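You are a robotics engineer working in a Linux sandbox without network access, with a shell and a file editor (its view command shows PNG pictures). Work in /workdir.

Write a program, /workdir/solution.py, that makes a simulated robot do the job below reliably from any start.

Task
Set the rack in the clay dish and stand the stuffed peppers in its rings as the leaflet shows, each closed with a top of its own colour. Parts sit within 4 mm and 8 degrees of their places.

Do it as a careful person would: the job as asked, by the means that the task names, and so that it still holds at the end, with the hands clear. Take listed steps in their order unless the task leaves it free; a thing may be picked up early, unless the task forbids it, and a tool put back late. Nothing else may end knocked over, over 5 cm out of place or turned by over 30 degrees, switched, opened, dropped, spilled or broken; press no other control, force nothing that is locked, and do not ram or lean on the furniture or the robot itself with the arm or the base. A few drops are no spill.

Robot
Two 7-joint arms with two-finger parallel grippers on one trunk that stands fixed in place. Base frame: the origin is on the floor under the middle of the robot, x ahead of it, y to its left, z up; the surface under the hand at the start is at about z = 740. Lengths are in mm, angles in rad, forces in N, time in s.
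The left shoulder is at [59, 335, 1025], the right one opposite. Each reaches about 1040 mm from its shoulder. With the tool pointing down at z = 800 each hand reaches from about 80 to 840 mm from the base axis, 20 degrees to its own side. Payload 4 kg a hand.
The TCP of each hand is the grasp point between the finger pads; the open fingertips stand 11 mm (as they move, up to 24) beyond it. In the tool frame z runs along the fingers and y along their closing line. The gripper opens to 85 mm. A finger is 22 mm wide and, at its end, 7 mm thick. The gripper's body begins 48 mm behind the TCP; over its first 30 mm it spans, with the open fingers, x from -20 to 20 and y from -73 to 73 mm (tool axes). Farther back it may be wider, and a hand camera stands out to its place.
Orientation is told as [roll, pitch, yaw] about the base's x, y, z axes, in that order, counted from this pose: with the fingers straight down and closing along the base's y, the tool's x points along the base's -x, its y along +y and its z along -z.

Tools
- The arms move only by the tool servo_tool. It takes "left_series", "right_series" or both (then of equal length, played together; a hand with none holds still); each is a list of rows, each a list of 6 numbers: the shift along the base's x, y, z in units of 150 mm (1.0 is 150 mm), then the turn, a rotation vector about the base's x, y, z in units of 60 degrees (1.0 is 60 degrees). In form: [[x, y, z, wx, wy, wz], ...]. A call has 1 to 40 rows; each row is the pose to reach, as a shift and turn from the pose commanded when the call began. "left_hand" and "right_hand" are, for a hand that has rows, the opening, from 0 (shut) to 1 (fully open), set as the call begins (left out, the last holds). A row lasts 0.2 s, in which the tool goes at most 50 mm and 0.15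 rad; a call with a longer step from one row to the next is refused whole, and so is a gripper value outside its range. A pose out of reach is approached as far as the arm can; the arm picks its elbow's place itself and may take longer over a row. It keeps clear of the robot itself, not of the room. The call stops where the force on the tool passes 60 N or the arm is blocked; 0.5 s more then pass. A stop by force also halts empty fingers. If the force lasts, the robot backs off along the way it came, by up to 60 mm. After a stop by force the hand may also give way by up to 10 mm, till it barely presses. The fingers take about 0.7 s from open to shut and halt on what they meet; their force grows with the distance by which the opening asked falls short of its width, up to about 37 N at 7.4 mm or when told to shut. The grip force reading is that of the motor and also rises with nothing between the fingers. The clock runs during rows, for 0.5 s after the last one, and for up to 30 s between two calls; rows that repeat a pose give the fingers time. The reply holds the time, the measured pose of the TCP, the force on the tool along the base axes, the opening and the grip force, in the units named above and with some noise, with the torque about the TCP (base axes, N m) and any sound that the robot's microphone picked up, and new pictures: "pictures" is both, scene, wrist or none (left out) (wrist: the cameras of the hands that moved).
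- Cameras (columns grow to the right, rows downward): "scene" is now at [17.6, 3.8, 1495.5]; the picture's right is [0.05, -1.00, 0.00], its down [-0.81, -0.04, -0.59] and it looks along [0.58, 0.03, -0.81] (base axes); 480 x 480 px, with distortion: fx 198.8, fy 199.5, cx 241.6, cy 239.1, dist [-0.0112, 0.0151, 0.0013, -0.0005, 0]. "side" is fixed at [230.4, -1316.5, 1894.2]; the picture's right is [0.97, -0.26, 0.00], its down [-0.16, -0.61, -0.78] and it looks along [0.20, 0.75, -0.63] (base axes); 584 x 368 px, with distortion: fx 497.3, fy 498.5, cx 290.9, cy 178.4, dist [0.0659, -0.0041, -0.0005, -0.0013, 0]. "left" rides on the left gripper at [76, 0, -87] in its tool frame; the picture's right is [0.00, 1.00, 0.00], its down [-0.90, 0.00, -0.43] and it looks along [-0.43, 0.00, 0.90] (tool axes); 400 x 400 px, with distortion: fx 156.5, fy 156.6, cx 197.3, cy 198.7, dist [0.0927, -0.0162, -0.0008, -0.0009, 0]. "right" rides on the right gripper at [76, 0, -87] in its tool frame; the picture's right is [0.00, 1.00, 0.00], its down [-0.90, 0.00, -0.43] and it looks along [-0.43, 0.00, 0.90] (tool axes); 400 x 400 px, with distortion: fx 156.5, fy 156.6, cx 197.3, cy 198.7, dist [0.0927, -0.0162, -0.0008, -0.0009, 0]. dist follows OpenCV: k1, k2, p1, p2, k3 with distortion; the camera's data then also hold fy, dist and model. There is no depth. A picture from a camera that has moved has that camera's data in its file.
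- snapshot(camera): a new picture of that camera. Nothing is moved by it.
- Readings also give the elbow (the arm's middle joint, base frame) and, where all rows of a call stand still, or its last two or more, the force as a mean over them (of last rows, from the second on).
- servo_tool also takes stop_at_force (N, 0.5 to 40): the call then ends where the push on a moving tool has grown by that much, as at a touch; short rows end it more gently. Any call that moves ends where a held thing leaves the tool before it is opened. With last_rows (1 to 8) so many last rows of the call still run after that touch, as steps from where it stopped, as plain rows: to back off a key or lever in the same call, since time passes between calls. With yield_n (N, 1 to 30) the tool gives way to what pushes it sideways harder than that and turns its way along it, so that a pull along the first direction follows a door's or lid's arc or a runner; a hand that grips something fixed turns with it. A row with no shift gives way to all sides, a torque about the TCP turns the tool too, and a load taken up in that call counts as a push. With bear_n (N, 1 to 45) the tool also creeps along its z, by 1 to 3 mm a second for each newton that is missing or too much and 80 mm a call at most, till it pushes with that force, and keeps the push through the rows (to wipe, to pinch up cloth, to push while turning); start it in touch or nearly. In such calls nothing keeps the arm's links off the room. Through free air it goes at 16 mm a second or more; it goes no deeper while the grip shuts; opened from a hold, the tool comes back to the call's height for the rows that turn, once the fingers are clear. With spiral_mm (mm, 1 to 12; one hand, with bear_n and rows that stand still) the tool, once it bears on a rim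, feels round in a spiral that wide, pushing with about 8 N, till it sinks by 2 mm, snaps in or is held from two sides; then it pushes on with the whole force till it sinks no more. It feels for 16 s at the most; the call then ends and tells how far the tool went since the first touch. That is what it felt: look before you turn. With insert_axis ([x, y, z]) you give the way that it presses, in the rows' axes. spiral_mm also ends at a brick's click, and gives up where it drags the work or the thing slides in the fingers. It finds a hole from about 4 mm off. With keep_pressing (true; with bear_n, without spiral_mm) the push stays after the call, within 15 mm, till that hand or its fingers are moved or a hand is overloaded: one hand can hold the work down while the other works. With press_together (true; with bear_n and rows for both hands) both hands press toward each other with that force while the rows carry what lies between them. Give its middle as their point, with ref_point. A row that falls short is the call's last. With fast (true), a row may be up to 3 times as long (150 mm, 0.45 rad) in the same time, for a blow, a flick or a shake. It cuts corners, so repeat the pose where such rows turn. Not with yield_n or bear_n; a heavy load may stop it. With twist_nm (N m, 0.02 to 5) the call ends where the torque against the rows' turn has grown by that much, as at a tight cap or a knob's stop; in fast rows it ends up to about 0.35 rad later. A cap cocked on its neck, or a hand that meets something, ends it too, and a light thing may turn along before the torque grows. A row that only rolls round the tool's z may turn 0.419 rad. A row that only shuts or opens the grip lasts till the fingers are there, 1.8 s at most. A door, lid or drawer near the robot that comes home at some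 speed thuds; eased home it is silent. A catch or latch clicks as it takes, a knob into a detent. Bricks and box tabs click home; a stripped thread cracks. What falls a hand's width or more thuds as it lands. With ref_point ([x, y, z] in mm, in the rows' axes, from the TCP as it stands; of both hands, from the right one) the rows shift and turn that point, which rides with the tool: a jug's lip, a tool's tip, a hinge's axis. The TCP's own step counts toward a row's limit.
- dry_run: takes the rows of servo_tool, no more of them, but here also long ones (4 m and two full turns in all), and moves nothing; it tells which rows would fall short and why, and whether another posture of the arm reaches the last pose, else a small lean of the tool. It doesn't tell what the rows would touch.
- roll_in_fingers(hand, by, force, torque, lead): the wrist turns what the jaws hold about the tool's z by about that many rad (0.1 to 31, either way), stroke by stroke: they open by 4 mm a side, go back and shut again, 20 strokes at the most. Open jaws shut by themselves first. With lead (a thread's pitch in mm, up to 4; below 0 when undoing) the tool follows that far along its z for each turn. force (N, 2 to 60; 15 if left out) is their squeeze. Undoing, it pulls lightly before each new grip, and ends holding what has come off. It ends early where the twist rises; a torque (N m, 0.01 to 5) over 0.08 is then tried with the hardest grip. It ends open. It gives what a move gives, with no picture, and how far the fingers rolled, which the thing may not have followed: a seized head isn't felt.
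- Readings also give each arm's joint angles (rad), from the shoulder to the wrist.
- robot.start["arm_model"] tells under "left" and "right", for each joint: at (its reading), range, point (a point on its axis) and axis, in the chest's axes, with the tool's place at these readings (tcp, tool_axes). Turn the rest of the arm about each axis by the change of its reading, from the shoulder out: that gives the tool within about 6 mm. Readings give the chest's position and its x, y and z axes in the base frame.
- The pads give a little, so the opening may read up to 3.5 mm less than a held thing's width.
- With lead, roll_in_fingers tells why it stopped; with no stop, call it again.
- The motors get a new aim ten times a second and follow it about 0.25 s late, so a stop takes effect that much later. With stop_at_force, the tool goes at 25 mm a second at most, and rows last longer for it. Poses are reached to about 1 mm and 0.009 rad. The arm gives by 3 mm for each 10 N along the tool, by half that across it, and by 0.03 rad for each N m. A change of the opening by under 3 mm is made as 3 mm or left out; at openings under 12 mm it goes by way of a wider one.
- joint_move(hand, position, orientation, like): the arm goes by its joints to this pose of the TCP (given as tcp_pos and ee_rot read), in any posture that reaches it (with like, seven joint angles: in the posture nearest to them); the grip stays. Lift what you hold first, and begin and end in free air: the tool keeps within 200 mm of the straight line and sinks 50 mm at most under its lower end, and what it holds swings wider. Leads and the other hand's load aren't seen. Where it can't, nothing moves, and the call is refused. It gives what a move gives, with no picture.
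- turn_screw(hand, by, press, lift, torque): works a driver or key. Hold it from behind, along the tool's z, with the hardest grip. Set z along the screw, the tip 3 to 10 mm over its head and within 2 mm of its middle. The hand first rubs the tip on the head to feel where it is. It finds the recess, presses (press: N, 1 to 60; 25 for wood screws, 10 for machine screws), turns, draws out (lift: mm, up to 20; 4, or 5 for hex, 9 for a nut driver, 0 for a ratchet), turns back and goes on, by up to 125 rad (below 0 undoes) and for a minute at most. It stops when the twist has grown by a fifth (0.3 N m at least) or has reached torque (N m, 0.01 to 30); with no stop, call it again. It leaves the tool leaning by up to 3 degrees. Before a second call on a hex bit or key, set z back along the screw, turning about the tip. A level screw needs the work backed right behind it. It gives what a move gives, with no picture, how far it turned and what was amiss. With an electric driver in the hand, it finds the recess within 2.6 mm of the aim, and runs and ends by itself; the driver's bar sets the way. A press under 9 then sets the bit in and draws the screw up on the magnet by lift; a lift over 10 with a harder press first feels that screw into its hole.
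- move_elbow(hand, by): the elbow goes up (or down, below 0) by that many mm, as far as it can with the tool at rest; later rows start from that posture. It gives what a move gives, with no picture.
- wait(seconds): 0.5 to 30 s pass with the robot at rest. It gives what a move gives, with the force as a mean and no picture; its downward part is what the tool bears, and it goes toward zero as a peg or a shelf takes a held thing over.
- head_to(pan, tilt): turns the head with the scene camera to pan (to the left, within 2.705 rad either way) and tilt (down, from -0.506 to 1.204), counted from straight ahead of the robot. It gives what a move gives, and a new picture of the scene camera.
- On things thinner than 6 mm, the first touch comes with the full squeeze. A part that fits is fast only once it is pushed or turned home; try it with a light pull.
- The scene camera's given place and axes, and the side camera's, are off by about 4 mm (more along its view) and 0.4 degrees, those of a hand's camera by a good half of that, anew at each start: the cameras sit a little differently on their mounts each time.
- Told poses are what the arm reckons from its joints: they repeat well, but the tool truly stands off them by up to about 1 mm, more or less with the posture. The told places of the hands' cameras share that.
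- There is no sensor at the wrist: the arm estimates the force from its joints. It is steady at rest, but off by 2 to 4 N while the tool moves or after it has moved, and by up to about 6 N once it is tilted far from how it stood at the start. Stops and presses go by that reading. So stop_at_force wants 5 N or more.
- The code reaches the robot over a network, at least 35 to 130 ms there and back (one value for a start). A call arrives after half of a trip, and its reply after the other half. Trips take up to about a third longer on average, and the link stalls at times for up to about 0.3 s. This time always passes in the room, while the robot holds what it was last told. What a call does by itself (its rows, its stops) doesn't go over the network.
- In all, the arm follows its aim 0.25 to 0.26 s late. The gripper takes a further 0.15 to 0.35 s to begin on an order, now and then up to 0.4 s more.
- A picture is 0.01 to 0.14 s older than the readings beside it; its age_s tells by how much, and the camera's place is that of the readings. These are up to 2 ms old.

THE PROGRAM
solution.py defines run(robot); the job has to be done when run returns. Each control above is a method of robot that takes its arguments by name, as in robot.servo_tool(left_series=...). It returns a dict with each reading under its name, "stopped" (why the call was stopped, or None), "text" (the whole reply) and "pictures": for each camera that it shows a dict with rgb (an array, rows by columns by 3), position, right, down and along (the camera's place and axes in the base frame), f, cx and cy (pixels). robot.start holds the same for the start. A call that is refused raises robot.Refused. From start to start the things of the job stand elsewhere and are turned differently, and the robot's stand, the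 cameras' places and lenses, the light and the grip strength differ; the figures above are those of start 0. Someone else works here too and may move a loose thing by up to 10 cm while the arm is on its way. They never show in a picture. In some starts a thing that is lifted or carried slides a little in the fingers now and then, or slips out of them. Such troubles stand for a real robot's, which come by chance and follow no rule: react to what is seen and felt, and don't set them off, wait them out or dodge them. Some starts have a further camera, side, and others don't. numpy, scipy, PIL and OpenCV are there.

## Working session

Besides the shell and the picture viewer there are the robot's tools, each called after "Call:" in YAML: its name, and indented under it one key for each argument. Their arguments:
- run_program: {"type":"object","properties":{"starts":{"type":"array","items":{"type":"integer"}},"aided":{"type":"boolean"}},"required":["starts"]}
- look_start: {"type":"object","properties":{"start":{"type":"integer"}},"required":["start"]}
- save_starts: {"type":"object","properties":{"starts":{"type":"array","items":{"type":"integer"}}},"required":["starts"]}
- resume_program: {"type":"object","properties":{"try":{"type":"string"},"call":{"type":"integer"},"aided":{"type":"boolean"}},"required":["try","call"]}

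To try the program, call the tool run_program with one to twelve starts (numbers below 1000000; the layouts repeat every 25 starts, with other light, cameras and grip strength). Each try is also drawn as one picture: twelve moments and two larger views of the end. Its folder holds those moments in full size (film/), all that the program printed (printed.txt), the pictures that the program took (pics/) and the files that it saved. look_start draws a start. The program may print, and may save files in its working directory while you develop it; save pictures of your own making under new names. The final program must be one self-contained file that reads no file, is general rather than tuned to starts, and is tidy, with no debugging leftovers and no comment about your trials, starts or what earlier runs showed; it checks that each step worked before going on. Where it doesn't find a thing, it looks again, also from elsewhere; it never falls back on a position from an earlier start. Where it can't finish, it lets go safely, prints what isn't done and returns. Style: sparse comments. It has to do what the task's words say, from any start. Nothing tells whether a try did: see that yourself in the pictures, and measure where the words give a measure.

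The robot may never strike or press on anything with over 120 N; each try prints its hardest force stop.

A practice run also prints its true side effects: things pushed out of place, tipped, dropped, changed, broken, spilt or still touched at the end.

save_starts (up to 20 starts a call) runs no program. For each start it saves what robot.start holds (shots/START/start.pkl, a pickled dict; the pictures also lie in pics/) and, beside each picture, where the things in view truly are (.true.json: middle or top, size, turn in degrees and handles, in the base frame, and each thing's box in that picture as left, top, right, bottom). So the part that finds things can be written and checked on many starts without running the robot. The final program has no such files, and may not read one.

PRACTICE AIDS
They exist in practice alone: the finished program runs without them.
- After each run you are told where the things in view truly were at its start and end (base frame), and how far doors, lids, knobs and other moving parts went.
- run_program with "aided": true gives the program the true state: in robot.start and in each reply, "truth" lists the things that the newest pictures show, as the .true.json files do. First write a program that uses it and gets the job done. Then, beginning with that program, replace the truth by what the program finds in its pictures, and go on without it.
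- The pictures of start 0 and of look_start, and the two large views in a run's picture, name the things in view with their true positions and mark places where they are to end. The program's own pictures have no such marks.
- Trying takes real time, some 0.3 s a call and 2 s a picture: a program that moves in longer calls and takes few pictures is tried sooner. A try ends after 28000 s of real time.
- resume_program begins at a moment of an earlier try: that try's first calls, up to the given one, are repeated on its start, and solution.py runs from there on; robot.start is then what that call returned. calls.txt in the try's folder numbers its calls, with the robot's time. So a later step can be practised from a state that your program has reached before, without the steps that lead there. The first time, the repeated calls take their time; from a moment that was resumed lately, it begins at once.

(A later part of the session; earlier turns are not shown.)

```bash
cd /workdir && cat src/e_plan.py src/f_job.py
```

```text
# ---------------------------------------------------------------- planning

# Height of the grasp on the thing, reach of the fingertips past it, width there, and the openings to come, hold and let go.
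Grip = namedtuple('Grip', 'height over width wide ask free')
SHOULDER, WAIST, ENDS = Grip(47, 12, 47.5, 66, 43, 58), Grip(35, 8, 45, 66, 40.5, 58), Grip(30, 17.5, 60, 78, 55.5, 74)
BY_STEM, BY_RIM = Grip(28, 7.5, 9.6, 36, 7, 25), Grip(8, 6, 40, 58, 36, 52)
SPOKE = Grip(RING_HEIGHT, 12, 26.4, 50, 18, 50)

Plan = namedtuple('Plan', 'cost arm grip spin hold')

# Tilts at which a part may be let go: a pepper stands or lies, a top rights itself.
LYING = 1.45
RESTS = {'pepper': (0, LYING, -LYING), 'top': (0, .35, -.35, .7, -.7)}

# The leaflet leans back from about this line on the table.
LEAFLET_X = 860.


def holds(thing):
    """Ways to hold a thing: cost, grip and the hand's pose in the thing's frame."""
    def hold(grip, at, azimuth, lean):
        return hand_pose(at + grip.height * UP, azimuth, lean) @ pose((0, 0, grip.over - fingertip(grip.width)))

    if thing.kind == 'rack':
        return [(6 * lean ** 2, SPOKE, hold(SPOKE, ring_place(bearing) / 2, np.radians(bearing + side), lean))
                for bearing in (0, 60, 120) for side in (-90, 90) for lean in (0, .15, .3, .4)]
    usual, other = (SHOULDER, WAIST) if thing.kind == 'pepper' else (BY_STEM, BY_RIM)
    leans = np.arange(-20, 20) * .16
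    ways = [(4 * (lean - .48) ** 2, usual, lean) for lean in leans if -.05 - tilt(thing.T) < lean < .85]
    if tilt(thing.T) > 1:
        ways += [(5, other, lean) for lean in leans]
    found = [(cost, grip, hold(grip, 0, 0, lean)) for cost, grip, lean in ways if grip is not BY_STEM or lean > -.85]
    if thing.kind == 'pepper' and tilt(thing.T) > 1:
        across = pose(ENDS.height * UP) @ pitched(-LYING) @ pose(-ENDS.height * UP)
        found += [(8, ENDS, across @ hold(ENDS, 0, side, 0)) for side in (-np.pi / 2, np.pi / 2)]
    return found


def spins(thing):
    """Turns about its own axis that leave a thing looking the same."""
    count = 2 if thing.kind == 'rack' else 24
    return [yawed(2 * np.pi * k / count) for k in range(count)]


def hover(T, distance):
    """The pose from which the open fingers come straight down round the thing."""
    return pose(distance * unit(UP - T[:3, 1] * T[2, 1])) @ T


def leaflet_cost(corners):
    return (max((corners[:, 0] - LEAFLET_X - corners[:, 2] + TABLE).max() + 15, 0) / 20) ** 2


class Planner:
    def __init__(self, scene):
        self.scene = scene
        self.failed = []

    def cost(self, arm, T, grip, opening, cloud, ground):
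        """How poor a pose of the hand is for gripping or letting go."""
        lean = np.arccos(np.clip(-T[2, 2], -1, 1))
        if lean > 1.05:
            return np.inf
        corners = hand_corners(grip.width)
        heights = apply(T, corners)[:, 2] - ground
        body = heights[corners[:, 2] < -40].min()
        cost = max(arm.strain(T), arm.strain(raised(T, 80))) if heights.min() > 1.5 and body > 12 else np.inf
        gap = min(hand_gap(hover(T, h), opening, cloud) for h in (0, 18, 40)) if cost < np.inf else 0
        if gap < 1.5:
            return np.inf
        cost += (max(9 - gap, 0) / 3) ** 2 + (max(35 - body, 0) / 12) ** 2 + (max(lean - .7, 0) / .2) ** 2 + 8 * T[2, 1] ** 2
        cost += sum(6 for F in self.failed if norm(F[:3, 3] - T[:3, 3]) < 25 and np.trace(F[:3, :3].T @ T[:3, :3]) > 2.75)
        return cost + leaflet_cost(apply(T, corners))

    def sites(self, thing, goal, grip, hold, tilted):
        """Where the thing can be let go: cost, the place and the thing's attitude there."""
        if goal:
            return [(0, goal(), np.eye(4))]
        found = []
        for rest in RESTS.get(thing.kind, ()):
            low = apply(pitched(rest), HULLS[thing.kind])[:, 2].min()
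            drop = max(low + 3 - apply(pitched(rest) @ hold, hand_corners(grip.width))[:, 2].min(), 0)
            if drop < 10 and (rest == 0 or abs(rest) < tilted - .8 or grip is ENDS):
                attitude = pose(-apply(pitched(rest), (0, 0, MIDDLES[thing.kind])) * (1, 1, 0) + (drop - low) * UP) @ pitched(rest)
                found += [(cost + (drop / 4) ** 2 + 6 * rest ** 2, pose(spot), attitude) for cost, spot in self.scene.free_spots(thing)]
        return found

    def placing(self, arm, thing, goal, grip, hold, tilted):
        """The best way to set a held thing down: cost, the place and the thing's pose on it."""
        options = [(np.inf, None, None)]
        for cost, place, attitude in sorted(self.sites(thing, goal, grip, hold, tilted), key=lambda site: site[0]):
            if cost < options[0][0]:
                cloud = self.scene.cloud(place[:3, 3], place[:3, 3], 200, thing)
                options += [(cost + self.cost(arm, place @ spin @ attitude @ hold, grip, grip.free, cloud, place[2, 3]), place, spin @ attitude)
                            for spin in spins(thing)]
                options.sort(key=lambda option: option[0])
        return options[0]

    def plan(self, arms, thing, goal):
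        """The best way to take a thing to its goal, or to a free spot if it has none; the first arm is preferred."""
        cloud, ground = self.scene.cloud(thing.middle, thing.middle, 200, thing), max(thing.hull[:, 2].min(), TABLE)
        if thing.kind == 'rack':
            cloud = np.vstack([cloud, thing.hull[HULLS['rack'][:, 2] > RING_HEIGHT + 5]])
        picks = []
        for (rank, arm), (cost, grip, hold) in itertools.product(enumerate(arms), holds(thing)):
            picks.append(min((Plan(rank + cost + self.cost(arm, thing.T @ spin @ hold, grip, grip.wide, cloud, ground), arm, grip, spin, hold)
                              for spin in spins(thing)), key=lambda plan: plan.cost))
        best = Plan(np.inf, *[None] * 4)
        for pick in sorted(picks, key=lambda plan: plan.cost):
            if pick.cost < best.cost:
                cost = pick.cost + self.placing(pick.arm, thing, goal, pick.grip, pick.hold, tilt(thing.T))[0]
                best = min(best, pick._replace(cost=cost), key=lambda plan: plan.cost)
        return best

    def obstacle(self, arms, thing):
        """The part that is best moved to get at a thing, if any would help; a top goes before its pepper."""
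        scene, parts = self.scene, self.scene.parts

        def stack(part):
            """The part and what lies on it, from the top down."""
            return sorted((other for other in parts if other is not thing and norm((other.middle - part.middle)[:2]) < 25
                           and other.middle[2] >= part.middle[2]), key=lambda other: -other.middle[2])

        near = sorted((part for part in parts if part is not thing and norm((part.middle - thing.middle)[:2]) < 100),
                      key=lambda part: norm((part.middle - thing.middle)[:2]))
        options = [(np.inf, None)]
        for group in [stack(part) for part in near] + [[other for part in near for other in stack(part)]] * bool(near):
            scene.parts = [part for part in parts if part not in group]
            options.append((self.plan(arms, thing, None).cost + 4 * len(group), group[0]))
        scene.parts = parts
        return min(options, key=lambda option: option[0])[1]

    def vantages(self, arm, thing, count):
        """Hand poses from which the camera sees the thing slantwise and from well separated sides."""
        middle = thing.middle
        rise = self.scene.ceiling(middle, middle) + (140 if thing.colour in COLOURS else 190) - middle[2]
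        cloud = self.scene.cloud(middle, middle, 120, thing) - middle
        options = []
        for bearing, slant in itertools.product(np.arange(12) * np.pi / 6, (.8, .4)):
            way = np.array([slant * np.cos(bearing), slant * np.sin(bearing), 1])
            hidden = (norm(np.cross(cloud, unit(way)))[cloud @ way > 15] < 14).sum()
            base = min(hidden / 4, 4) + 1.5 * ((slant < .6) == (thing.colour in COLOURS))
            for turn, lean in itertools.product((-1.2, -.6, 0, .6, 1.2), (.1, .45, .8)):
                T = hand_pose((0, 0, 0), heading(middle - arm.shoulder) + turn, lean)
                T[:3, 3] = middle + rise * way - apply(T, MOUNT[:3, 3])
                x, y, z = apply(inv(T @ MOUNT), middle)
                off = np.hypot(x / .8, (y + .4 * z) / .4) / max(z, 1)
                if off < 1:
                    options.append((base + off ** 2 + arm.strain(T) + leaflet_cost(apply(T, hand_corners(85))), bearing, T))
        chosen = []
        for _ in range(count):
            best = min(options, key=lambda option: option[0] + sum(12 * max(np.cos(option[1] - b), 0) ** 2 for _, b, _ in chosen),
                       default=(np.inf,))
            chosen += [best] * bool(best[0] < np.inf)
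        return sorted((T for _, _, T in chosen), key=lambda T: norm(T[:3, 3] - arm.aim[:3, 3]))


# ---------------------------------------------------------------- the job

# Places of the left hand (x, y, lean) for a look over the table, and for a second look if something is not found.
STATIONS = [(450, 260, .1), (640, 200, .45), (620, 400, .45)]
MORE_STATIONS = [(330, 120, 0), (330, 420, 0), (520, 540, .3), (740, 380, .6), (720, 90, .6)]
ATTEMPTS = 8
CENTRED = 2.2

Load = namedtuple('Load', 'thing grip hold origin')


class Setback(Exception):
    """A step did not go as planned."""


class Job:
    def __init__(self, robot):
        self.robot = robot
        self.arms = [Arm(robot, 'left'), Arm(robot, 'right')]
        self.scene = Scene()
        self.planner = Planner(self.scene)
        self.arm = self.load = None
        self.attempts = Counter()

    # moving

    def use(self, arm):
        """Makes this the working arm; the other one gets out of its way."""
        if self.arm not in (None, arm):
            self.across(self.arm.parked)
        self.arm = arm
        if arm and arm.contorted():
            self.rise()
            arm.home()

    def rise(self):
        return self.arm.go(raised(self.arm.aim, max(990 - self.arm.aim[2, 3], 0)), step=30)

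    def go(self, *goals, **options):
        if not self.arm.go(*goals, **options):
            if self.load:
                self.check_load()
            self.planner.failed += goals[-1:]
            raise Setback(f'the {self.arm.name} arm did not get there')

    def across(self, goal, **options):
        """Goes to the goal at a height where the hand and its load clear everything on the way."""
        arm, start, thing = self.arm, self.arm.aim, self.load and self.load.thing
        points = np.vstack([hand_corners(min(arm.opening, 45))] + ([apply(inv(self.load.hold), HULLS[thing.kind])] if thing else []))
        depth = max((points @ -T[2, :3]).max() for T in [start] + arm.path([goal], 100))
        level = self.scene.ceiling(start[:3, 3], goal[:3, 3], thing) + 14 + depth
        if start[2, 3] < level - 3:
            self.go(raised(start, level - start[2, 3]), step=30)
        if goal[2, 3] < level - 3:
            self.go(raised(goal, level - goal[2, 3]))
        self.go(goal, step=30 if goal[2, 3] < level - 3 else 45, **options)

    def feel_to(self, goal, force, step):
        """Moves until the hand touches something; returns how far it then is from the goal."""
        self.arm.go(goal, step=step, stop_at_force=force)
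        return norm(self.arm.T[:3, 3] - goal[:3, 3])

    # looking

    def wake(self):
        """Brings both arms into an easy posture, finds how their cameras sit and takes a first look round."""
        views = []
        for arm in self.arms:
            arm.home()
        for arm in self.arms[::-1]:
            self.use(arm)
            pictures = [self.robot.start['pictures'][arm.name]]
            for x, y, lean in STATIONS:
                arm.go(hand_pose((x, y * arm.side, 1000), 0, lean), grip=85)
                pictures.append(arm.picture())
            arm.correction = calibrate(pictures[1:])
            views += [View(picture, arm.correction, 85) for picture in pictures]
        self.survey(views)

    def tour(self, stations):
        views = []
        for arm in sorted(self.arms, key=lambda arm: arm is not self.arm):
            self.use(arm)
            for x, y, lean in stations:
                arm.go(hand_pose((x, y * arm.side, 1000), 0, lean), grip=85)
                views.append(arm.look())
            if self.scene.dish and len(self.scene.cloud(self.scene.dish.middle, self.scene.dish.middle, 90)):
                views += self.look_at(self.scene.dish)
                self.rise()
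        return views

    def survey(self, views=None):
        """Looks for whatever is not known, from further places if need be."""
        scene = self.scene
        if not views:
            self.rise()
            views = self.tour(STATIONS)
        scene.update(views, .62)
        if not (scene.dish and scene.rack) or scene.missing():
            scene.update(views + self.tour(MORE_STATIONS), .52)

    def look_at(self, thing, count=2):
        views = []
        for T in self.planner.vantages(self.arm, thing, count):
            self.across(T)
            views.append(self.arm.look())
        return views

    def inspect(self, thing, views=()):
        """Measures a thing from close by and makes sure that its neighbours are where they were."""
        scene = self.scene
        views = list(views) + self.look_at(thing, 3 if thing is scene.dish else 2)
        if not scene.measure(thing, views):
            scene.phantoms.append(thing.middle)
            self.lose(thing, 'is not where it was')
        for part in scene.parts:
            if part is not thing and norm(part.middle - thing.middle) < 130 and not scene.in_dish(part) and scene.gone(part, views):
                self.lose(part, 'is not where it was')
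        return views

    def lose(self, thing, why):
        self.scene.forget(thing)
        raise Setback(f'the {thing} {why}')

    def check_load(self, view=None):
        """Makes sure that the load is still held; returns the hand's pose in its frame, as measured in the view."""
        thing, grip, hold, _ = self.load
        if not self.arm.holds(grip):
            self.load = None
            self.lose(thing, 'is not in the fingers')
        pivot = pose((0, 0, fingertip(grip.width) - grip.over))
        best = (0., self.arm.T @ inv(hold))
        for swing in (0, .25, -.25, .5, -.5, .8, -.8) if view else ():
            if best[0] < .72:
                thing.T = self.arm.T @ pivot @ pitched(swing) @ inv(hold @ pivot)
                mark = self.scene.track(thing, [view], LOOSE if thing.kind == 'rack' else HELD, 12) - .1 * abs(swing)
                best = max(best, (mark, thing.T), key=lambda pair: pair[0])
        thing.T = best[1]
        if view and not best[0]:
            raise Setback(f'the {thing} is not held as it should be')
        return inv(thing.T) @ self.arm.T

    # handling

    def pick(self, thing, plan, views):
        arm, grip, scene = self.arm, plan.grip, self.scene
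        thing.T = thing.T @ plan.spin
        self.across(hover(thing.T @ plan.hold, 65), grip=grip.wide, rest=2)
        view = arm.look()
        if not (scene.still_there(thing, view, 7) and scene.track(thing, views + [view])):
            self.lose(thing, 'has moved')
        goal = thing.T @ plan.hold
        if self.feel_to(goal, 8, 5) > 7:
            self.planner.failed.append(goal)
            raise Setback(f'something is in the way of the {thing}')
        if not scene.still_there(thing, arm.look(), 6):
            self.lose(thing, 'has moved')
        if grip is BY_STEM:
            arm.go(grip=16, rest=3)
        arm.go(grip=grip.ask, rest=5)
        scene.note_spot(thing)
        hold = inv(thing.T) @ arm.T
        if thing.kind != 'rack':
            hold = hold @ pose((0, apply(inv(hold), grip.height * UP)[1], 0))
        self.load = Load(thing, grip, hold, arm.T)
        if not arm.holds(grip):
            self.planner.failed.append(goal)
        self.check_load()
        self.go(raised(arm.aim, scene.ceiling(thing.middle, thing.middle, thing) + 14 - thing.hull[:, 2].min()), step=25)
        return self.check_load(arm.look())

    def put(self, goal, hold, tilted):
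        """Sets the load down at its goal, or at a free spot if it has none."""
        arm, scene, (thing, grip, _, _) = self.arm, self.scene, self.load
        cost, place, local = self.planner.placing(arm, thing, goal, grip, hold, tilted)
        if cost == np.inf:
            raise Setback(f'there is no way to set the {thing} down')
        for last in (False, False, True):
            if goal:
                hand = goal() @ local @ hold
                back = 0 if thing.kind == 'rack' else 75
                height = scene.ceiling(hand[:3, 3], hand[:3, 3], thing) + (60 if thing.kind == 'rack' else 15) - place[2, 3]
                self.across(pose(height * UP - back * unit(hand[:3, 0] * (1, 1, 0))) @ hand)
                self.check_load()
                view = arm.look()
                hold = self.check_load(view)
                if not scene.confirm_place(thing, goal(), view):
                    raise Setback(f'the place for the {thing} is not as it was')
                place = goal()
            hand = place @ local @ hold
            self.across(raised(hand, {'rack': 48, 'pepper': 38, 'top': 20}[thing.kind]))
            self.check_load()
            self.feel_to(raised(hand, 9), 6, 5)
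            if not arm.reply['stopped']:
                lag = (arm.aim - arm.T)[:3, 3] * (.7, .7, 0)
                self.feel_to(pose(lag - 4 * UP) @ hand, 5, 2.5)
            self.check_load()
            short = arm.T[2, 3] - hand[2, 3]
            if short < (14 if not goal else 9 if last or thing.kind == 'pepper' else 3):
                break
            if last or not goal:
                self.planner.failed.append(hand)
                raise Setback(f'the {thing} does not go down into its place')
        thing.T = place @ local
        self.let_go()

    def let_go(self):
        arm, grip = self.arm, self.load.grip
        self.load = None
        arm.go(raised(arm.aim, arm.T[2, 3] - arm.aim[2, 3]), grip=grip.free, rest=4)
        self.go(hover(arm.aim, 30), raised(hover(arm.aim, 30), 60), step=20)

    def transfer(self, thing, goal, depth=0):
        """Takes a thing to its goal. If it has none or lies too badly for that, it is set on a free spot."""
        scene = self.scene
        middle = thing.middle[1] if thing.kind == 'rack' or not goal else (2 * thing.middle[1] + goal()[1, 3]) / 3
        self.use(self.arm if abs(middle) < 120 else self.arms[int(middle < 0)])
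        if thing.kind == 'rack':
            self.inspect(scene.dish)
        views, tilted = self.inspect(thing), tilt(thing.T)
        if not depth and (thing in scene.seated() or thing is scene.rack and scene.rack_seated(CENTRED)):
            return
        arms = sorted(self.arms, key=lambda arm: arm is not self.arm)
        plan = self.planner.plan(arms, thing, goal)
        if goal and plan.cost > 25:
            aside = self.planner.plan(arms, thing, None)
            if aside.cost < plan.cost - 10:
                plan, goal = aside, None
        if plan.cost == np.inf:
            obstacle = self.planner.obstacle(arms, thing) if depth < 4 else None
            if not obstacle:
                raise Setback(f'the {thing} cannot be reached')
            self.transfer(obstacle, None, depth + 1)
            return self.transfer(thing, None, depth + 1)
        self.use(plan.arm)
        self.put(goal, self.pick(thing, plan, views), tilted)
        view = self.arm.look()
        if not (thing.kind == 'pepper' and goal and scene.track(thing, [view], limit=5) > .6):
            views = self.inspect(thing, [view])
            if thing.kind == 'rack':
                scene.track(scene.dish, views)

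    def recover(self):
        """Sets a load back where it came from and brings the open hand up."""
        arm = self.arm
        if self.load:
            thing, grip, _, origin = self.load
            if arm.holds(grip):
                try:
                    self.across(raised(origin, 20))
                except Setback:
                    pass
                self.feel_to(raised(arm.aim, origin[2, 3] - 2 - arm.aim[2, 3]), 5, 3)
            self.scene.forget(thing)
            self.load = None
            arm.go(grip=grip.free, rest=4)
        if not self.rise():
            arm.home()

    # deciding

    def open_steps(self):
        """What is still to be done, in the leaflet's order: a name, the kind and colour needed, and the place for it."""
        scene = self.scene
        name = 'set the rack in the dish'
        if not scene.rack_seated(CENTRED if self.attempts[name] < 3 and not scene.seated() else 12):
            return [(name, ('rack', 'wire'), scene.dish and scene.rack_place)]
        rings = [(k, colour) for k, (colour, _) in enumerate(PATTERN)]
        return ([(f'stand a {colour} pepper in ring {k + 1}', ('pepper', colour), partial(scene.pepper_place, k))
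                 for k, colour in rings if not scene.pepper_in(k)] +
                [(f'close the {colour} pepper in ring {k + 1}', ('top', colour), scene.pepper_in(k) and partial(scene.top_place, scene.pepper_in(k)))
                 for k, colour in rings if not scene.top_on(k)])

    def step(self):
        """Does the next thing that can be done; False if there is none."""
        scene = self.scene
        if not scene.dish:
            return False
        seated = scene.seated()
        strays = [part for part in scene.parts if scene.in_dish(part) and part not in seated]
        for name, need, goal in self.open_steps():
            fitting = [thing for thing in scene.things if (thing.kind, thing.colour) == need and thing not in seated]
            if not (goal and fitting) or self.attempts[name] >= ATTEMPTS:
                continue
            thing = min(fitting, key=lambda thing: norm(thing.middle - goal()[:3, 3]) + 500 * (tilt(thing.T) > 1) - 2000 * (thing in strays))
            blocking = [stray for stray in strays if stray is not thing and self.attempts[str(stray)] < ATTEMPTS]
            if blocking:
                thing, goal = max(blocking, key=lambda stray: stray.middle[2]), None
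            self.attempts[name if goal else str(thing)] += 1
            self.transfer(thing, goal)
            return True
        return False

    def final_check(self):
        """Looks the dish over once more; True if nothing has changed."""
        scene, before = self.scene, len(self.open_steps())
        if scene.dish:
            views = self.look_at(scene.dish, 4)
            scene.update(views, .62)
            for top in [part for part in scene.seated() if part.kind == 'top']:
                if not (scene.track(top, views, LOOSE) and top in scene.seated()):
                    self.inspect(top)
        return len(self.open_steps()) == before

    def run(self):
        action = self.wake
        for _ in range(120):
            try:
                if action:
                    action()
                    action = None
                if not self.step() and self.final_check():
                    break
            except (Setback, self.robot.Refused) as setback:
                print(f'Looking again: {setback}.')
                self.recover()
                action = self.survey
        self.use(None)
        for name, _, _ in self.open_steps():
            print(f'Not done: {name}.')


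def run(robot):
    Job(robot).run()
```

```bash
cd /workdir && cat src/a_head.py src/b_shapes.py src/d_arm.py src/c4_scene.py
```

```text
"""Sets the wire rack in the clay dish, stands the stuffed peppers in its rings and closes them with their tops.

Lengths are in mm, angles in rad. A pose is a 4 x 4 matrix in the base frame.
"""
import itertools
from collections import Counter, namedtuple
from functools import partial

import cv2
import numpy as np
from scipy.ndimage import map_coordinates
from scipy.optimize import least_squares
from scipy.spatial.transform import Rotation

UP = np.array([0., 0., 1.])
FLIP = np.diag([1., -1., -1., 1.])
TABLE, BOARD = 740., 752.

# The leaflet's pattern: colour and bearing of the ring from the rack's handles (None: the middle ring).
PATTERN = [('yellow', None), ('red', 0), ('red', 180), ('green', 60), ('green', 120), ('green', 240), ('green', 300)]


# ---------------------------------------------------------------- geometry

def pose(at=(0, 0, 0), turn=(0, 0, 0)):
    T = np.eye(4)
    T[:3, :3] = cv2.Rodrigues(np.array(turn, float))[0]
    T[:3, 3] = at
    return T


def yawed(angle):
    return pose(turn=(0, 0, angle))


def pitched(angle):
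    return pose(turn=(0, angle, 0))


def raised(T, height):
    return pose((0, 0, height)) @ T


def apply(T, points):
    return np.asarray(points, float) @ T[:3, :3].T + T[:3, 3]


def inv(T):
    return np.linalg.inv(T)


def norm(v):
    return np.linalg.norm(v, axis=-1)


def unit(v):
    return v / (norm(v)[..., None] + 1e-12)


def wrap(angle):
    return (angle + np.pi) % (2 * np.pi) - np.pi


def heading(v):
    return np.arctan2(v[1], v[0])


def tilt(T):
    return np.arccos(np.clip(T[2, 2], -1, 1))


def axis_pose(at, axis):
    """The pose with its z along the axis and its y level."""
    return pose(at) @ yawed(heading(axis)) @ pitched(np.arccos(np.clip(axis[2], -1, 1)))


def circle(radius, z, count, at=(0, 0)):
    a = np.arange(count) * 2 * np.pi / count
    return np.stack([at[0] + radius * np.cos(a), at[1] + radius * np.sin(a), np.full(count, float(z))], 1)


def line(a, b, step):
    a, b = np.array(a, float), np.array(b, float)
    return np.linspace(a, b, int(norm(b - a) / step) + 2)


def rounded_box(half_x, half_y, radius, z, step):
    """Points round a rectangle with rounded corners, anticlockwise."""
    arcs = []
    for k, (sx, sy) in enumerate([(1, 1), (-1, 1), (-1, -1), (1, -1)]):
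        a = (k + np.linspace(0, 1, 6)) * np.pi / 2
        arcs.append(np.stack([sx * (half_x - radius) + radius * np.cos(a),
                              sy * (half_y - radius) + radius * np.sin(a), np.full(6, float(z))], 1))
    return np.vstack([part for k in range(4) for part in (arcs[k], line(arcs[k][-1], arcs[(k + 1) % 4][0], step)[1:-1])])


# ---------------------------------------------------------------- shapes, each with its origin in the middle of its foot

def lathe(profile, count=36):
    return np.vstack([circle(radius, z, count) for radius, z in profile])


PEPPER = [(14.5, 0), (17.4, 4), (18.7, 12), (20.1, 21), (22.4, 35), (23.6, 45), (23.5, 51), (22.6, 56.5), (20.6, 60)]
DISC = [(19.3, 6), (20, 7.3), (18.5, 10.5), (15.5, 13), (9, 15)]
PLUG = [(14.5, 0), (15.5, 5)]
CALYX = [(8.3, 15), (7.6, 16.5), (4.5, 20)]
STEM = [(4.3, 19), (4.7, 34.5), (4.3, 35.5)]
TOP_SEAT = 54.
DISH_FLOOR = 7.
RING_HEIGHT, RING_PITCH, RING_RADIUS = 24., 68.4, 25.


def ring_place(bearing):
    if bearing is None:
        return np.zeros(3)
    return RING_PITCH * np.array([np.cos(np.radians(bearing)), np.sin(np.radians(bearing)), 0])


LOOPS = [circle(RING_RADIUS, RING_HEIGHT, 30, ring_place(bearing)) for _, bearing in PATTERN]
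LOOPS.append(rounded_box(107, 94.9, 20, RING_HEIGHT, 6))
WIRES = np.vstack(LOOPS)
WIRE_WAYS = np.vstack([unit(np.roll(loop, -1, 0) - np.roll(loop, 1, 0)) for loop in LOOPS])


def rack_hull():
    parts = [WIRES]
    for sx, sy in itertools.product((-1, 1), repeat=2):
        parts.append(line((75 * sx, 96 * sy, 0), (75 * sx, 96 * sy, RING_HEIGHT), 7))
        parts.append(line((109 * sx, 30 * sy, RING_HEIGHT), (109 * sx, 30 * sy, 69), 5))
    for sx, (dx, dz, _) in itertools.product((-1, 1), circle(7.5, 0, 8)):
        parts.append(line((109 * sx + dx, -27, 69 + dz), (109 * sx + dx, 27, 69 + dz), 6))
    return np.vstack(parts)


def dish_hull():
    parts = [rounded_box(118 - inset, 106 - inset, 20, z, 6) for inset in (0, 6) for z in (0, 14, 28, 40)]
    return np.vstack(parts + [line((x, -33, 40), (x, 33, 40), 6) for x in (-132, -125, 125, 132)])


HULLS = {'pepper': lathe(PEPPER + [(14, 58)], 24), 'top': lathe(PLUG + DISC + STEM, 16), 'rack': rack_hull(), 'dish': dish_hull()}
MIDDLES = {'pepper': 32., 'top': 10., 'rack': RING_HEIGHT, 'dish': 30.}


class Thing:
    def __init__(self, kind, colour, T):
        self.kind, self.colour, self.T = kind, colour, T

    def __str__(self):
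        return f'{self.colour} {self.kind}'

    @property
    def middle(self):
        return apply(self.T, (0, 0, MIDDLES[self.kind]))

    @property
    def hull(self):
        return apply(self.T, HULLS[self.kind])


def fingertip(opening):
    """How far the fingertips stand beyond the TCP."""
    return np.sqrt(57.15 ** 2 - (opening / 2 - 5.4) ** 2) - 32.4


def hand_boxes(opening):
    """The hand as boxes in the tool frame, mirrored in y: rows of low and high x, y and z."""
    t, h = fingertip(opening), opening / 2
    return np.array([[-10, 10, h, h + 6.5, t - 38, t], [-8, 8, h, h + 14, t - 38, t - 7],
                     [-15, 15, h, h + 26, t - 50, t - 37], [-18, 18, h / 2, min(h + 44, 77), t - 66, t - 46],
                     [-20, 20, 0, 60 + h * .4, -95, -48], [-57, 45, 0, 45, -320, -84],
                     [62, 101, 0, 23, -120, -84]]).reshape(-1, 3, 2)


def hand_corners(opening):
    corners = np.array([c for box in hand_boxes(opening) for c in itertools.product(*box)])
    return np.vstack([corners, corners * (1, -1, 1)])


def hand_gap(T, opening, points):
    """The least distance from the hand at pose T to the points."""
    local = apply(inv(T), points)
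    local[:, 1] = abs(local[:, 1])
    boxes = hand_boxes(opening)
    outside = np.maximum(boxes[None, :, :, 0] - local[:, None], local[:, None] - boxes[None, :, :, 1]).clip(0)
    return np.sqrt((outside ** 2).sum(2).min(initial=1e4))


# ---------------------------------------------------------------- arms

WRIST, UPPER_ARM, FOREARM = 309.4, 420.8, 314.4
EASY = [0, .2, 0, 1.8, 0, 1.05, 0]


def hand_pose(at, azimuth, lean):
    """Fingers down and leaning towards the azimuth, with the camera on that side."""
    return pose(at) @ yawed(azimuth) @ pitched(-lean) @ FLIP


def swing_and_twist(T):
    down = T[:3, 2]
    swing = unit(np.cross(-UP, down)) * np.arccos(np.clip(-down[2], -1, 1))
    return swing, heading((pose(turn=-swing) @ T)[:3, 0])


class Arm:
    def __init__(self, robot, name):
        self.robot, self.name = robot, name
        self.side = 1 if name == 'left' else -1
        model = robot.start['arm_model'][name]
        self.shoulder = np.array(model['point'][1]) + robot.start['chest position']
        self.parked = hand_pose((400, 560 * self.side, 1000), .4 * self.side, .1)
        self.read(robot.start)
        self.aim = self.T
        roll = robot.start[name + '_joint angles'][6] * np.sign(np.dot(model['axis'][6], UP))
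        self.twist = self.twist_near(self.T, roll)
        self.correction = np.eye(4)

    def read(self, reply):
        self.reply = reply
        self.T = pose(reply[self.name + '_tcp_pos'], Rotation.from_euler('xyz', reply[self.name + '_ee_rot']).as_rotvec())
        self.T = self.T @ np.diag([-1., 1., -1., 1.])
        self.opening = reply[self.name + '_opening']
        self.squeeze = reply[self.name + '_finger_force']

    def twist_near(self, T, roll=0.):
        """The hand's turn about the upright, counted so that the last joint stays near that roll."""
        straight = heading(T[:3, 3] - self.shoulder) + roll
        return straight + wrap(swing_and_twist(T)[1] - straight)

    def strain(self, T):
        """How awkward a pose is for the arm; infinite if out of reach."""
        arm = T[:3, 3] - WRIST * T[:3, 2] - self.shoulder
        length = norm(arm)
        other = self.parked[:2, 3] * (1, -1)
        if not 275 < length < 722 or arm[0] < 60 or min(norm(T[:2, 3] - other), norm((arm + self.shoulder)[:2] - other)) < 290:
            return np.inf
        along = (UPPER_ARM ** 2 - FOREARM ** 2 + length ** 2) / (2 * length)
        elbow = unit(arm) * along + unit(UP - unit(arm) * unit(arm)[2]) * np.sqrt(UPPER_ARM ** 2 - along ** 2)
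        forearm = unit(arm - elbow)
        bend = np.arctan2(T[:3, 2] @ np.cross(unit(np.cross(UP, arm)), forearm), T[:3, 2] @ forearm)
        roll = abs(wrap(swing_and_twist(T)[1] - heading(arm)))
        if bend > 1.95 or roll > 2.5:
            return np.inf
        stretch, crossing = max(length - 670, 330 - length, 0), max(-self.side * T[1, 3] - 120, 0)
        return .3 * roll ** 2 + (stretch / 40) ** 2 + (crossing / 90) ** 2 + min(max(.65 - bend, 0) / .14, 4.5) ** 2

    def contorted(self):
        joints = self.reply[self.name + '_joint angles']
        return joints[5] < 0 or max(abs(joints[0]), abs(joints[2]), abs(joints[4])) > 1.8

    def path(self, goals, step):
        poses, start, twist = [], self.aim, self.twist
        for goal in goals:
            swings = swing_and_twist(start)[0], swing_and_twist(goal)[0]
            turn = self.twist_near(goal) - twist
            shift = goal[:3, 3] - start[:3, 3]
            count = int(max(norm(shift) / step, np.hypot(norm(swings[1] - swings[0]), turn) / .125)) + 1
            for k in np.arange(1, count + 1) / count:
                poses.append(pose(start[:3, 3] + k * shift, swings[0] + k * (swings[1] - swings[0])) @ yawed(twist + k * turn) @ FLIP)
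            start, twist = goal, twist + turn
        return poses

    def rows(self, poses):
        return [[float(v) for v in (*(T[:3, 3] - self.aim[:3, 3]) / 150,
                                    *Rotation.from_matrix(T[:3, :3] @ self.aim[:3, :3].T).as_rotvec() / (np.pi / 3))] for T in poses]

    def go(self, *goals, step=45., grip=None, rest=0, **options):
        """Moves through the goals and tells whether the hand got there."""
        poses = self.path(goals or [self.aim], step)
        poses += poses[-1:] * rest
        if grip is not None:
            options[self.name + '_hand'] = grip / 85
        while poses:
            part, poses = poses[:22], poses[22:]
            self.read(self.robot.servo_tool(**{self.name + '_series': self.rows(part)}, **options))
            short = 'out of reach' in self.reply['text'] or norm(self.T[:3, 3] - part[-1][:3, 3]) > 12
            arrived = not (short or self.reply['stopped'])
            if short and not self.reply['stopped']:
                self.read(self.robot.wait(seconds=1))
            self.aim = part[-1] if arrived else self.T
            self.twist += wrap(swing_and_twist(self.aim)[1] - self.twist)
            if not arrived:
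                return False
        return True

    def home(self):
        """Goes to a high pose in the arm's easiest posture."""
        goal = hand_pose((450, 260 * self.side, 1000), 0, .1)
        try:
            self.read(self.robot.joint_move(hand=self.name, position=goal[:3, 3].tolist(), orientation=[0, .1, np.pi], like=EASY))
            self.aim, self.twist = self.T, self.twist_near(self.T)
        except self.robot.Refused:
            self.go(goal)

    def picture(self):
        return self.robot.snapshot(camera=self.name)['pictures'][self.name]

    def look(self):
        return View(self.picture(), self.correction, self.opening)

    def holds(self, grip):
        return self.opening > grip.ask + .5 and self.squeeze > 2.5


# ---------------------------------------------------------------- what is where

NEEDED = Counter((kind, colour) for kind in ('pepper', 'top') for colour, _ in PATTERN)

# How far a thing may be off its believed pose: sideways, in height, in tilt and in turn.
LOOSE, STANDING, HELD = (8, 8, .15, .1), (4, .01, 1e-4, .1), (2.5, 4, .03, .05)

# A thing whose measured tilt and height are within these of a level surface stands flat on it.
FLAT = {'dish': (.06, 8), 'rack': (.03, 3), 'pepper': (.18, 6), 'top': (.12, 5)}

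# Gloss pales the dish's rim on the side of the room's light, which shifts its outline by this much.
GLOSS_SHIFT = np.array([1., -.5, 0])


class Scene:
    """The believed poses of the dish, the rack, the peppers and the tops."""

    def __init__(self):
        self.dish = self.rack = None
        self.parts = []
        self.spots = []
        self.phantoms = []

    @property
    def things(self):
        return [thing for thing in (self.dish, self.rack) if thing] + self.parts

    def missing(self):
        return NEEDED - Counter((part.kind, part.colour) for part in self.parts)

    def forget(self, thing):
        self.parts = [part for part in self.parts if part is not thing]
        if thing is self.rack:
            self.rack = None

    def cloud(self, start, end, reach, but=None):
        """Surface points of the things that lie near a stretch, seen from above."""
        points = np.vstack([np.empty((0, 3))] + [thing.hull for thing in self.things if thing is not but])
        way, off = (end - start)[:2], (points - start)[:, :2]
        return points[norm(off - np.outer((off @ way / (way @ way + 1e-6)).clip(0, 1), way)) < reach]

    def ceiling(self, start, end, but=None):
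        return self.cloud(start, end, 170, but)[:, 2].max(initial=BOARD + 40)

    def rack_place(self):
        return pose(-GLOSS_SHIFT) @ raised(self.dish.T, DISH_FLOOR)

    def pepper_place(self, k):
        return self.rack.T @ pose(ring_place(PATTERN[k][1]))

    def top_place(self, pepper):
        return raised(pepper.T, TOP_SEAT)

    def rack_seated(self, within=12.):
        return bool(self.dish and self.rack) and self.sits(self.rack, self.rack_place(), within)

    def sits(self, thing, place, within):
        """A top is judged as measured; the others count only once they have been found to stand flat."""
        off = thing.middle - apply(place, (0, 0, MIDDLES[thing.kind]))
        lean, height = (.15, 5) if thing.kind == 'top' else (.005, 2)
        return norm(off[:2]) < within and np.hypot(tilt(thing.T) / lean, off[2] / height) < 1

    def sitting(self, kind, colour, place):
        return next((part for part in self.parts if (part.kind, part.colour) == (kind, colour) and self.sits(part, place, 6.5)), None)

    def pepper_in(self, k):
        return self.sitting('pepper', PATTERN[k][0], self.pepper_place(k))

    def top_on(self, k):
        pepper = self.pepper_in(k)
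        return pepper and self.sitting('top', pepper.colour, self.top_place(pepper))

    def seated(self):
        rings = range(len(PATTERN)) if self.rack_seated() else []
        return [part for k in rings for part in (self.pepper_in(k), self.top_on(k)) if part]

    def in_dish(self, thing):
        return (abs(apply(inv(self.dish.T), thing.middle)[:2]) < (122, 110)).all()

    def sights(self, thing, views):
        others = [other for other in self.things if other is not thing]
        least = .35 if thing.colour in COLOURS else .15
        near = sorted((view for view in views if view.shows(thing) > least), key=lambda view: norm(view.eye - thing.middle))
        return [Sight(view, others) for view in near[:4]]

    def track(self, thing, views, spread=None, limit=8.):
        """Refits a thing and returns a mark for the fit; zero if the views do not show it within the limit of where it was believed to be."""
        trial, sights = Thing(thing.kind, thing.colour, thing.T), self.sights(thing, views)
        if not sights:
            return 0.
        mark = fit(trial, sights, (6, 4, 3, 2), spread or (STANDING if tilt(thing.T) < .005 else LOOSE))
        if thing.colour in COLOURS:
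            mark = .4 * mark + .6 * likeness(trial, sights, any_shade=len(sights) == 1)
        if mark < (.42 if len(sights) == 1 else .52) or norm((trial.middle - thing.middle) * (1, 1, .5)) > limit:
            return 0.
        thing.T = trial.T
        return mark

    def still_there(self, thing, view, limit):
        before = thing.T
        found = self.track(thing, [view], STANDING if thing is self.dish else HELD, limit)
        thing.T = before
        return found

    def confirm_place(self, thing, place, view):
        """Measures the place for a held thing once more; False if it is not as it was."""
        if thing.kind == 'top':
            return self.track(min(self.seated(), key=lambda part: norm(part.middle - place[:3, 3])), [view], limit=5)
        return self.still_there(self.dish, view, 6) and (thing.kind == 'rack' or self.track(self.rack, [view], limit=5))

    def gone(self, part, views):
        due, met, _ = np.sum([np.zeros(3)] + [sight.overlap(part, True) for sight in self.sights(part, views)], 0)
        return due > 150 and met < .4 * due

    def level(self, thing, views):
        """Refits a thing as standing flat, if it seems to."""
        floors = [self.rack_place()[2, 3]] if thing.kind != 'dish' and self.in_dish(thing) else [TABLE, BOARD]
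        floor = min(floors, key=lambda z: abs(z - thing.T[2, 3]))
        if tilt(thing.T) < FLAT[thing.kind][0] and abs(floor - thing.T[2, 3]) < FLAT[thing.kind][1]:
            thing.T = pose((*thing.middle[:2], floor)) @ yawed(heading(thing.T[:3, 0]))
            self.track(thing, views)

    def measure(self, thing, views):
        """Finds a thing's pose afresh from close views; False if it is not there."""
        if thing is self.dish:
            return self.follow_dish(views)
        mark = self.track(thing, views, LOOSE, 15)
        if thing.colour in COLOURS and mark < .8:
            other, found = explain(thing.middle, thing.colour, [thing.kind], self.sights(thing, views))
            if other > mark + .08:
                mark, thing.T = other, found.T
        if mark > .6:
            self.level(thing, views)
        return mark > .6

    def follow_dish(self, views):
        """Brings the dish up to date; if it was moved, what it holds has gone along."""
        if self.dish and self.track(self.dish, views):
            return True
        support, found = find_large('dish', views, [], (450, -450, TABLE), (920, 650, BOARD))
        if support < .6:
            return False
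        self.level(found, views)
        if self.dish:
            found.T = found.T @ yawed(np.pi * (found.T[:3, 0] @ self.dish.T[:3, 0] < 0))
            for thing in [thing for thing in self.things[1:] if self.in_dish(thing)]:
                thing.T = found.T @ inv(self.dish.T) @ thing.T
        self.dish = found
        return True

    def update(self, views, least):
        """Drops what is no longer in its place and searches for all that is missing."""
        if not self.follow_dish(views):
            return
        self.parts = [part for part in self.parts if not self.gone(part, views)]
        if not self.rack or not (self.seated() or self.track(self.rack, views, LOOSE)):
            support, found = find_large('rack', views, self.parts, (400, -450, TABLE), (950, 650, BOARD + 30))
            self.rack = found if support > .6 else None
        if self.rack:
            self.level(self.rack, views)
        high = BOARD + (95 if any(self.in_dish(part) for part in self.parts) else 45)
        for mark, part in search(views, self.things, set(self.missing()), (300, -680, TABLE + 8), (980, 720, high)):
            doubtful = mark < .66 and any(norm(part.middle - phantom) < 25 for phantom in self.phantoms)
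            if mark > least and not doubtful and (part.kind, part.colour) in self.missing():
                self.parts.append(part)
                self.level(part, views)

    def note_spot(self, thing):
        """Remembers a place where something has stood flat."""
        level = min(TABLE, BOARD, key=lambda z: abs(z - thing.T[2, 3]))
        if thing.kind != 'top' and tilt(thing.T) < .12 and abs(level - thing.T[2, 3]) < 5 and not self.in_dish(thing):
            self.spots.append(np.array([*thing.middle[:2], level]))

    def free_spots(self, part):
        """Places where the part may be set aside, with a cost that grows with doubt, crowding and distance."""
        foot = np.array([*part.middle[:2], min(TABLE, BOARD, key=lambda z: abs(z - part.hull[:, 2].min()))])
        spots = [(0, spot) for spot in self.spots] + [(3, foot)] * (not self.in_dish(part))
        costs = []
        for doubt, spot in spots:
            room = norm((self.cloud(spot, spot, 80, part) - spot)[:, :2]).min(initial=80)
            if room > 42:
                costs.append((doubt + (80 - room) / 12 + norm(spot - foot) / 400 + norm(spot - self.dish.middle) / 200, spot))
        return sorted(costs, key=lambda pair: pair[0])[:4]
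```

```bash
cd /workdir && cat zdev.py rl.py rl2.py ev.py; ls runs
```

```text
# ---- development logging (not part of the final program)
import pickle, time, traceback
_f=open('log.txt','w');LOG=[];TR=[]
def log(*a): _f.write(' '.join(str(np.round(x,1)) if isinstance(x,np.ndarray) else '%.2f'%x if isinstance(x,float) else str(x) for x in a)+'\n');_f.flush()
def tname(th): return {'pepper':f'stuffed {th.colour} pepper','top':f'{th.colour} pepper top','rack':'pepper rack','dish':'clay dish'}[th.kind]
def vs(th):
    c=[t for t in TR if t['name']==tname(th)];m=apply(th.T,(0,0,{'pepper':30,'top':17.5,'rack':38.5,'dish':20}[th.kind]))
    s=f'{th} at {np.round(m)} tilt {np.degrees(tilt(th.T)):.0f}'
    if not c: return s
    t=min(c,key=lambda t:norm(m-t['centre']));return s+f" err {np.round(m-t['centre'],1)} true tilt {t['tilt']}"
JOB=[None];T0=time.time()
class Spy:
    def __init__(s,r): s.r=r;s.start=r.start;s.Refused=r.Refused;s.n=0;s.keep('start',{},r.start)
    def keep(s,name,kw,reply):
        d={k:v for k,v in reply.items() if k not in('pictures',)}
        d['pictures']={n:{**c,'rgb':cv2.imencode('.png',c['rgb'])[1]} for n,c in reply.get('pictures',{}).items()}
        d['tag']=name;d['n']=s.n;d['kw']={k:v for k,v in kw.items() if 'series' not in k};j=JOB[0]
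        if name=='snapshot':
            a=j.arm;d['opening']=a.opening;d['fix']=a.correction;d['T']=a.T;d['belief']=[(t.kind,t.colour,t.T.copy()) for t in j.scene.things]
            TR[:]=reply.get('truth',[])
        LOG.append(d)
    def __getattr__(s,name):
        def call(**kw):
            s.n+=1
            try: reply=getattr(s.r,name)(**kw)
            except s.Refused as e: log('REFUSED',s.n,name,e);raise
            s.keep(name,kw,reply)
            if reply.get('stopped') and 'stop_at_force' not in kw: log('  STOPPED',s.n,name,reply['stopped'])
            return reply
        return call
def trace(cls,name,fmt):
    f=getattr(cls,name)
    def g(s,*a,**k):
        r=f(s,*a,**k);m=fmt(s,r,*a,**k)
        if m: log(f'[{JOB[0].robot.n}]',name,*m)
        return r
    setattr(cls,name,g)
_fit,_like=fit,likeness;LAST=[0.,0.]
def fit(*a): LAST[0]=float(_fit(*a));return LAST[0]
def likeness(*a,**k): LAST[1]=float(_like(*a,**k));return LAST[1]
trace(Scene,'track',lambda s,r,th,v,*a,**k:(float(r) or 'FAIL',len(v),*LAST,vs(th)))
trace(Scene,'measure',lambda s,r,th,v:(r or 'FAIL',vs(th)))
trace(Scene,'update',lambda s,r,v,l:(len(v),len(s.things),'missing',dict(s.missing()),'real t',time.time()-T0))
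trace(Planner,'plan',lambda s,r,a,th,g:(float(r.cost),r.arm and r.arm.name,r.grip and r.grip.height,r.arm and float(np.arccos(-r.hold[2,2])*np.sign(r.hold[0,2])),bool(g)))
trace(Job,'feel_to',lambda s,r,g,*a:(s.arm.T[:3,3]-g[:3,3],s.arm.reply['stopped'] and 'touch',s.arm.reply[s.arm.name+'_wrist_force'],s.arm.opening,s.arm.squeeze))
trace(Arm,'go',lambda s,r,*g,**k:not r and 'stop_at_force' not in k and ('NOT THERE',s.T[:3,3],g and g[-1][:3,3],s.reply['text'][-150:].replace('\n','|')))
_tr=Job.transfer
def _transfer(s,th,goal,depth=0):
    log(f'[{s.robot.n}] ===',th,'goal' if goal else 'aside','t',s.arm.reply['t']);return _tr(s,th,goal,depth)
Job.transfer=_transfer
_se=Setback.__init__
def _sinit(s,m): log(f'[{JOB[0].robot.n}] !!! SETBACK',m);_se(s,m)
Setback.__init__=_sinit
DROP=0.
_ac=Job.across;RNG=[None];DONE=[None]
def _across(s,goal,**k):
    if DROP and s.load and s.load is not DONE[0] and s.arm.holds(s.load.grip):
        DONE[0]=s.load;rng=RNG[0];th=s.load.thing
        if rng.random()<(DROP*1.5 if th.kind=='rack' else DROP) and len(RNG)<7:
            RNG.append(1);P=s.arm.path([raised(goal,max(s.arm.aim[2,3]-goal[2,3],0))],45);i=int(min(rng.random()*1.25,.999)*len(P))
            _ac(s,P[i]);log(f'[{s.robot.n}] ### TEST DROP',th,s.arm.T[:3,3])
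            s.arm.go(P[min(i+2,len(P)-1)],grip=s.load.grip.free,rest=2);s.arm.go(grip=s.load.grip.ask,rest=3);s.check_load()
    return _ac(s,goal,**k)
Job.across=_across
def run(robot):
    RNG[0]=np.random.default_rng(int(abs(np.sum(robot.start['left_tcp_pos'])+np.sum(robot.start['pictures']['left']['position']))*1000))
    JOB[0]=Job(Spy(robot))
    try: JOB[0].run()
    except Exception: log(traceback.format_exc());raise
    finally: pickle.dump(LOG,open('log.pkl','wb'));log('end real',time.time()-T0)
import sys;sys.path.insert(0,'/workdir')
from dev import *
def load(name):
    L=run(name);return {d['n']:d for d in L}
def view(d):
    h=hand(d);return View(d['pictures'][h],d['fix'],d['opening'])
def belief(d): return [Thing(*b) for b in d['belief']]
def side(d): return next((h for h in('left','right') if h+'_hand' in d['kw'] or d['kw'].get('hand')==h or d['kw'].get('camera')==h),None)
def snap(L,n):
    while L[n]['tag']!='snapshot': n-=1
    return L[n]
def tile(v,t,r=75,s=2,extra=()):
    a=overlay(v,[t,*extra],s,(t.middle,r));u=(v.project(t.middle)*s).astype(int).clip(0,400*s)
    m=np.pad(cv2.resize(np.uint8(v.vivid[...,COLOURS.index(t.colour)]*255),None,fx=s,fy=s),r*s)[u[1]:u[1]+2*r*s,u[0]:u[0]+2*r*s];return np.vstack([a,np.dstack([m]*3)])
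def near(B,kind,at): return min((b for b in B if b.kind==kind),key=lambda b:norm(b.middle[:len(at)]-at))
from rl import *
for _f in sorted(glob.glob('/workdir/src/[d-f]*.py')): exec(compile(open(_f).read(),_f,'exec'))
class Fake:
    def __init__(s,st): s.start=st
def setup(L,n):
    arms=[Arm(Fake(L[0]),h) for h in('left','right')];sc=Scene();B=belief(snap(L,n))
    sc.dish=next(b for b in B if b.kind=='dish');sc.rack=next((b for b in B if b.kind=='rack'),None);sc.parts=[b for b in B if b.colour in COLOURS]
    for b in belief(snap(L,30))[1:]: sc.note_spot(b)
    return arms,sc,Planner(sc)
def show(p): return (round(p.cost,1),p.arm and p.arm.name,p.grip and p.grip.height)
import sys;sys.path.insert(0,'/workdir')
from dev import *
import re
ALL=[]
for r in sorted(sum([glob.glob('/workdir/runs/'+a+'*') for a in sys.argv[1:]],[]),key=os.path.getmtime):
    try: L=pickle.load(open(r+'/log.pkl','rb'))
    except Exception: print(r,'no log');continue
    S=[d for d in L if d['tag']=='snapshot' and d.get('truth')]
    txt=open(r+'/log.txt').read();out=''
    if S:
        T=truths(S[-3:]);g=lambda k:[t for t in T if tkind(t)[0]==k]
        try:
            D=tpose(g('dish')[0]);R=tpose(g('rack')[0]);E=[]
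            for c,b in PATTERN:
                pd,pr=apply(D,ring_place(b))[:2],apply(R,ring_place(b))[:2]
                if D[:3,0]@R[:3,0]<0: pr=apply(R,-ring_place(b))[:2]
                p,t=(min((x for x in g(k) if tkind(x)[1]==c),key=lambda x:norm(x['centre'][:2]-pd)) for k in('pepper','top'))
                P,Q=np.array(p['centre'][:2]),np.array(t['centre'][:2]);E.append([*(P-pd),*(P-pr),*(Q-P),*(Q-pd),t['tilt'],t['centre'][2]])
            E=np.array(E);ALL.append(E);m=norm(E[:,:8].reshape(-1,4,2)).max(0)
            out=f'rack {(R-D)[:3,3]} max p-dish %.1f p-rack %.1f t-p %.1f t-dish %.1f'%tuple(m)+f' tilt {E[:,8].max()} z {E[:,9].min()}-{E[:,9].max()}'
        except Exception as e: out='incomplete '+repr(e)
    print(os.path.basename(r),out,txt.strip().split('\n')[-1][:40],re.findall(r'\[(\d+)\] !!! SETBACK',txt))
if ALL:
    E=np.vstack(ALL);E=E[norm(E[:,:8])<15];print('mean',E.mean(0)[:8],'sd',E.std(0)[:8])
002_start1
003_start0
006_start0
007_start0
008_start0
008_start100
008_start25
008_start50
008_start75
009_start0
009_start25
010_start0
011_start0
012_start1
012_start10
012_start11
012_start2
012_start3
012_start4
012_start5
012_start6
012_start7
012_start8
012_start9
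013_start0
014_start10
014_start2
014_start3
014_start5
014_start7
014_start9
016_start2
016_start7
017_start1
017_start10
017_start11
017_start4
017_start6
017_start8
```

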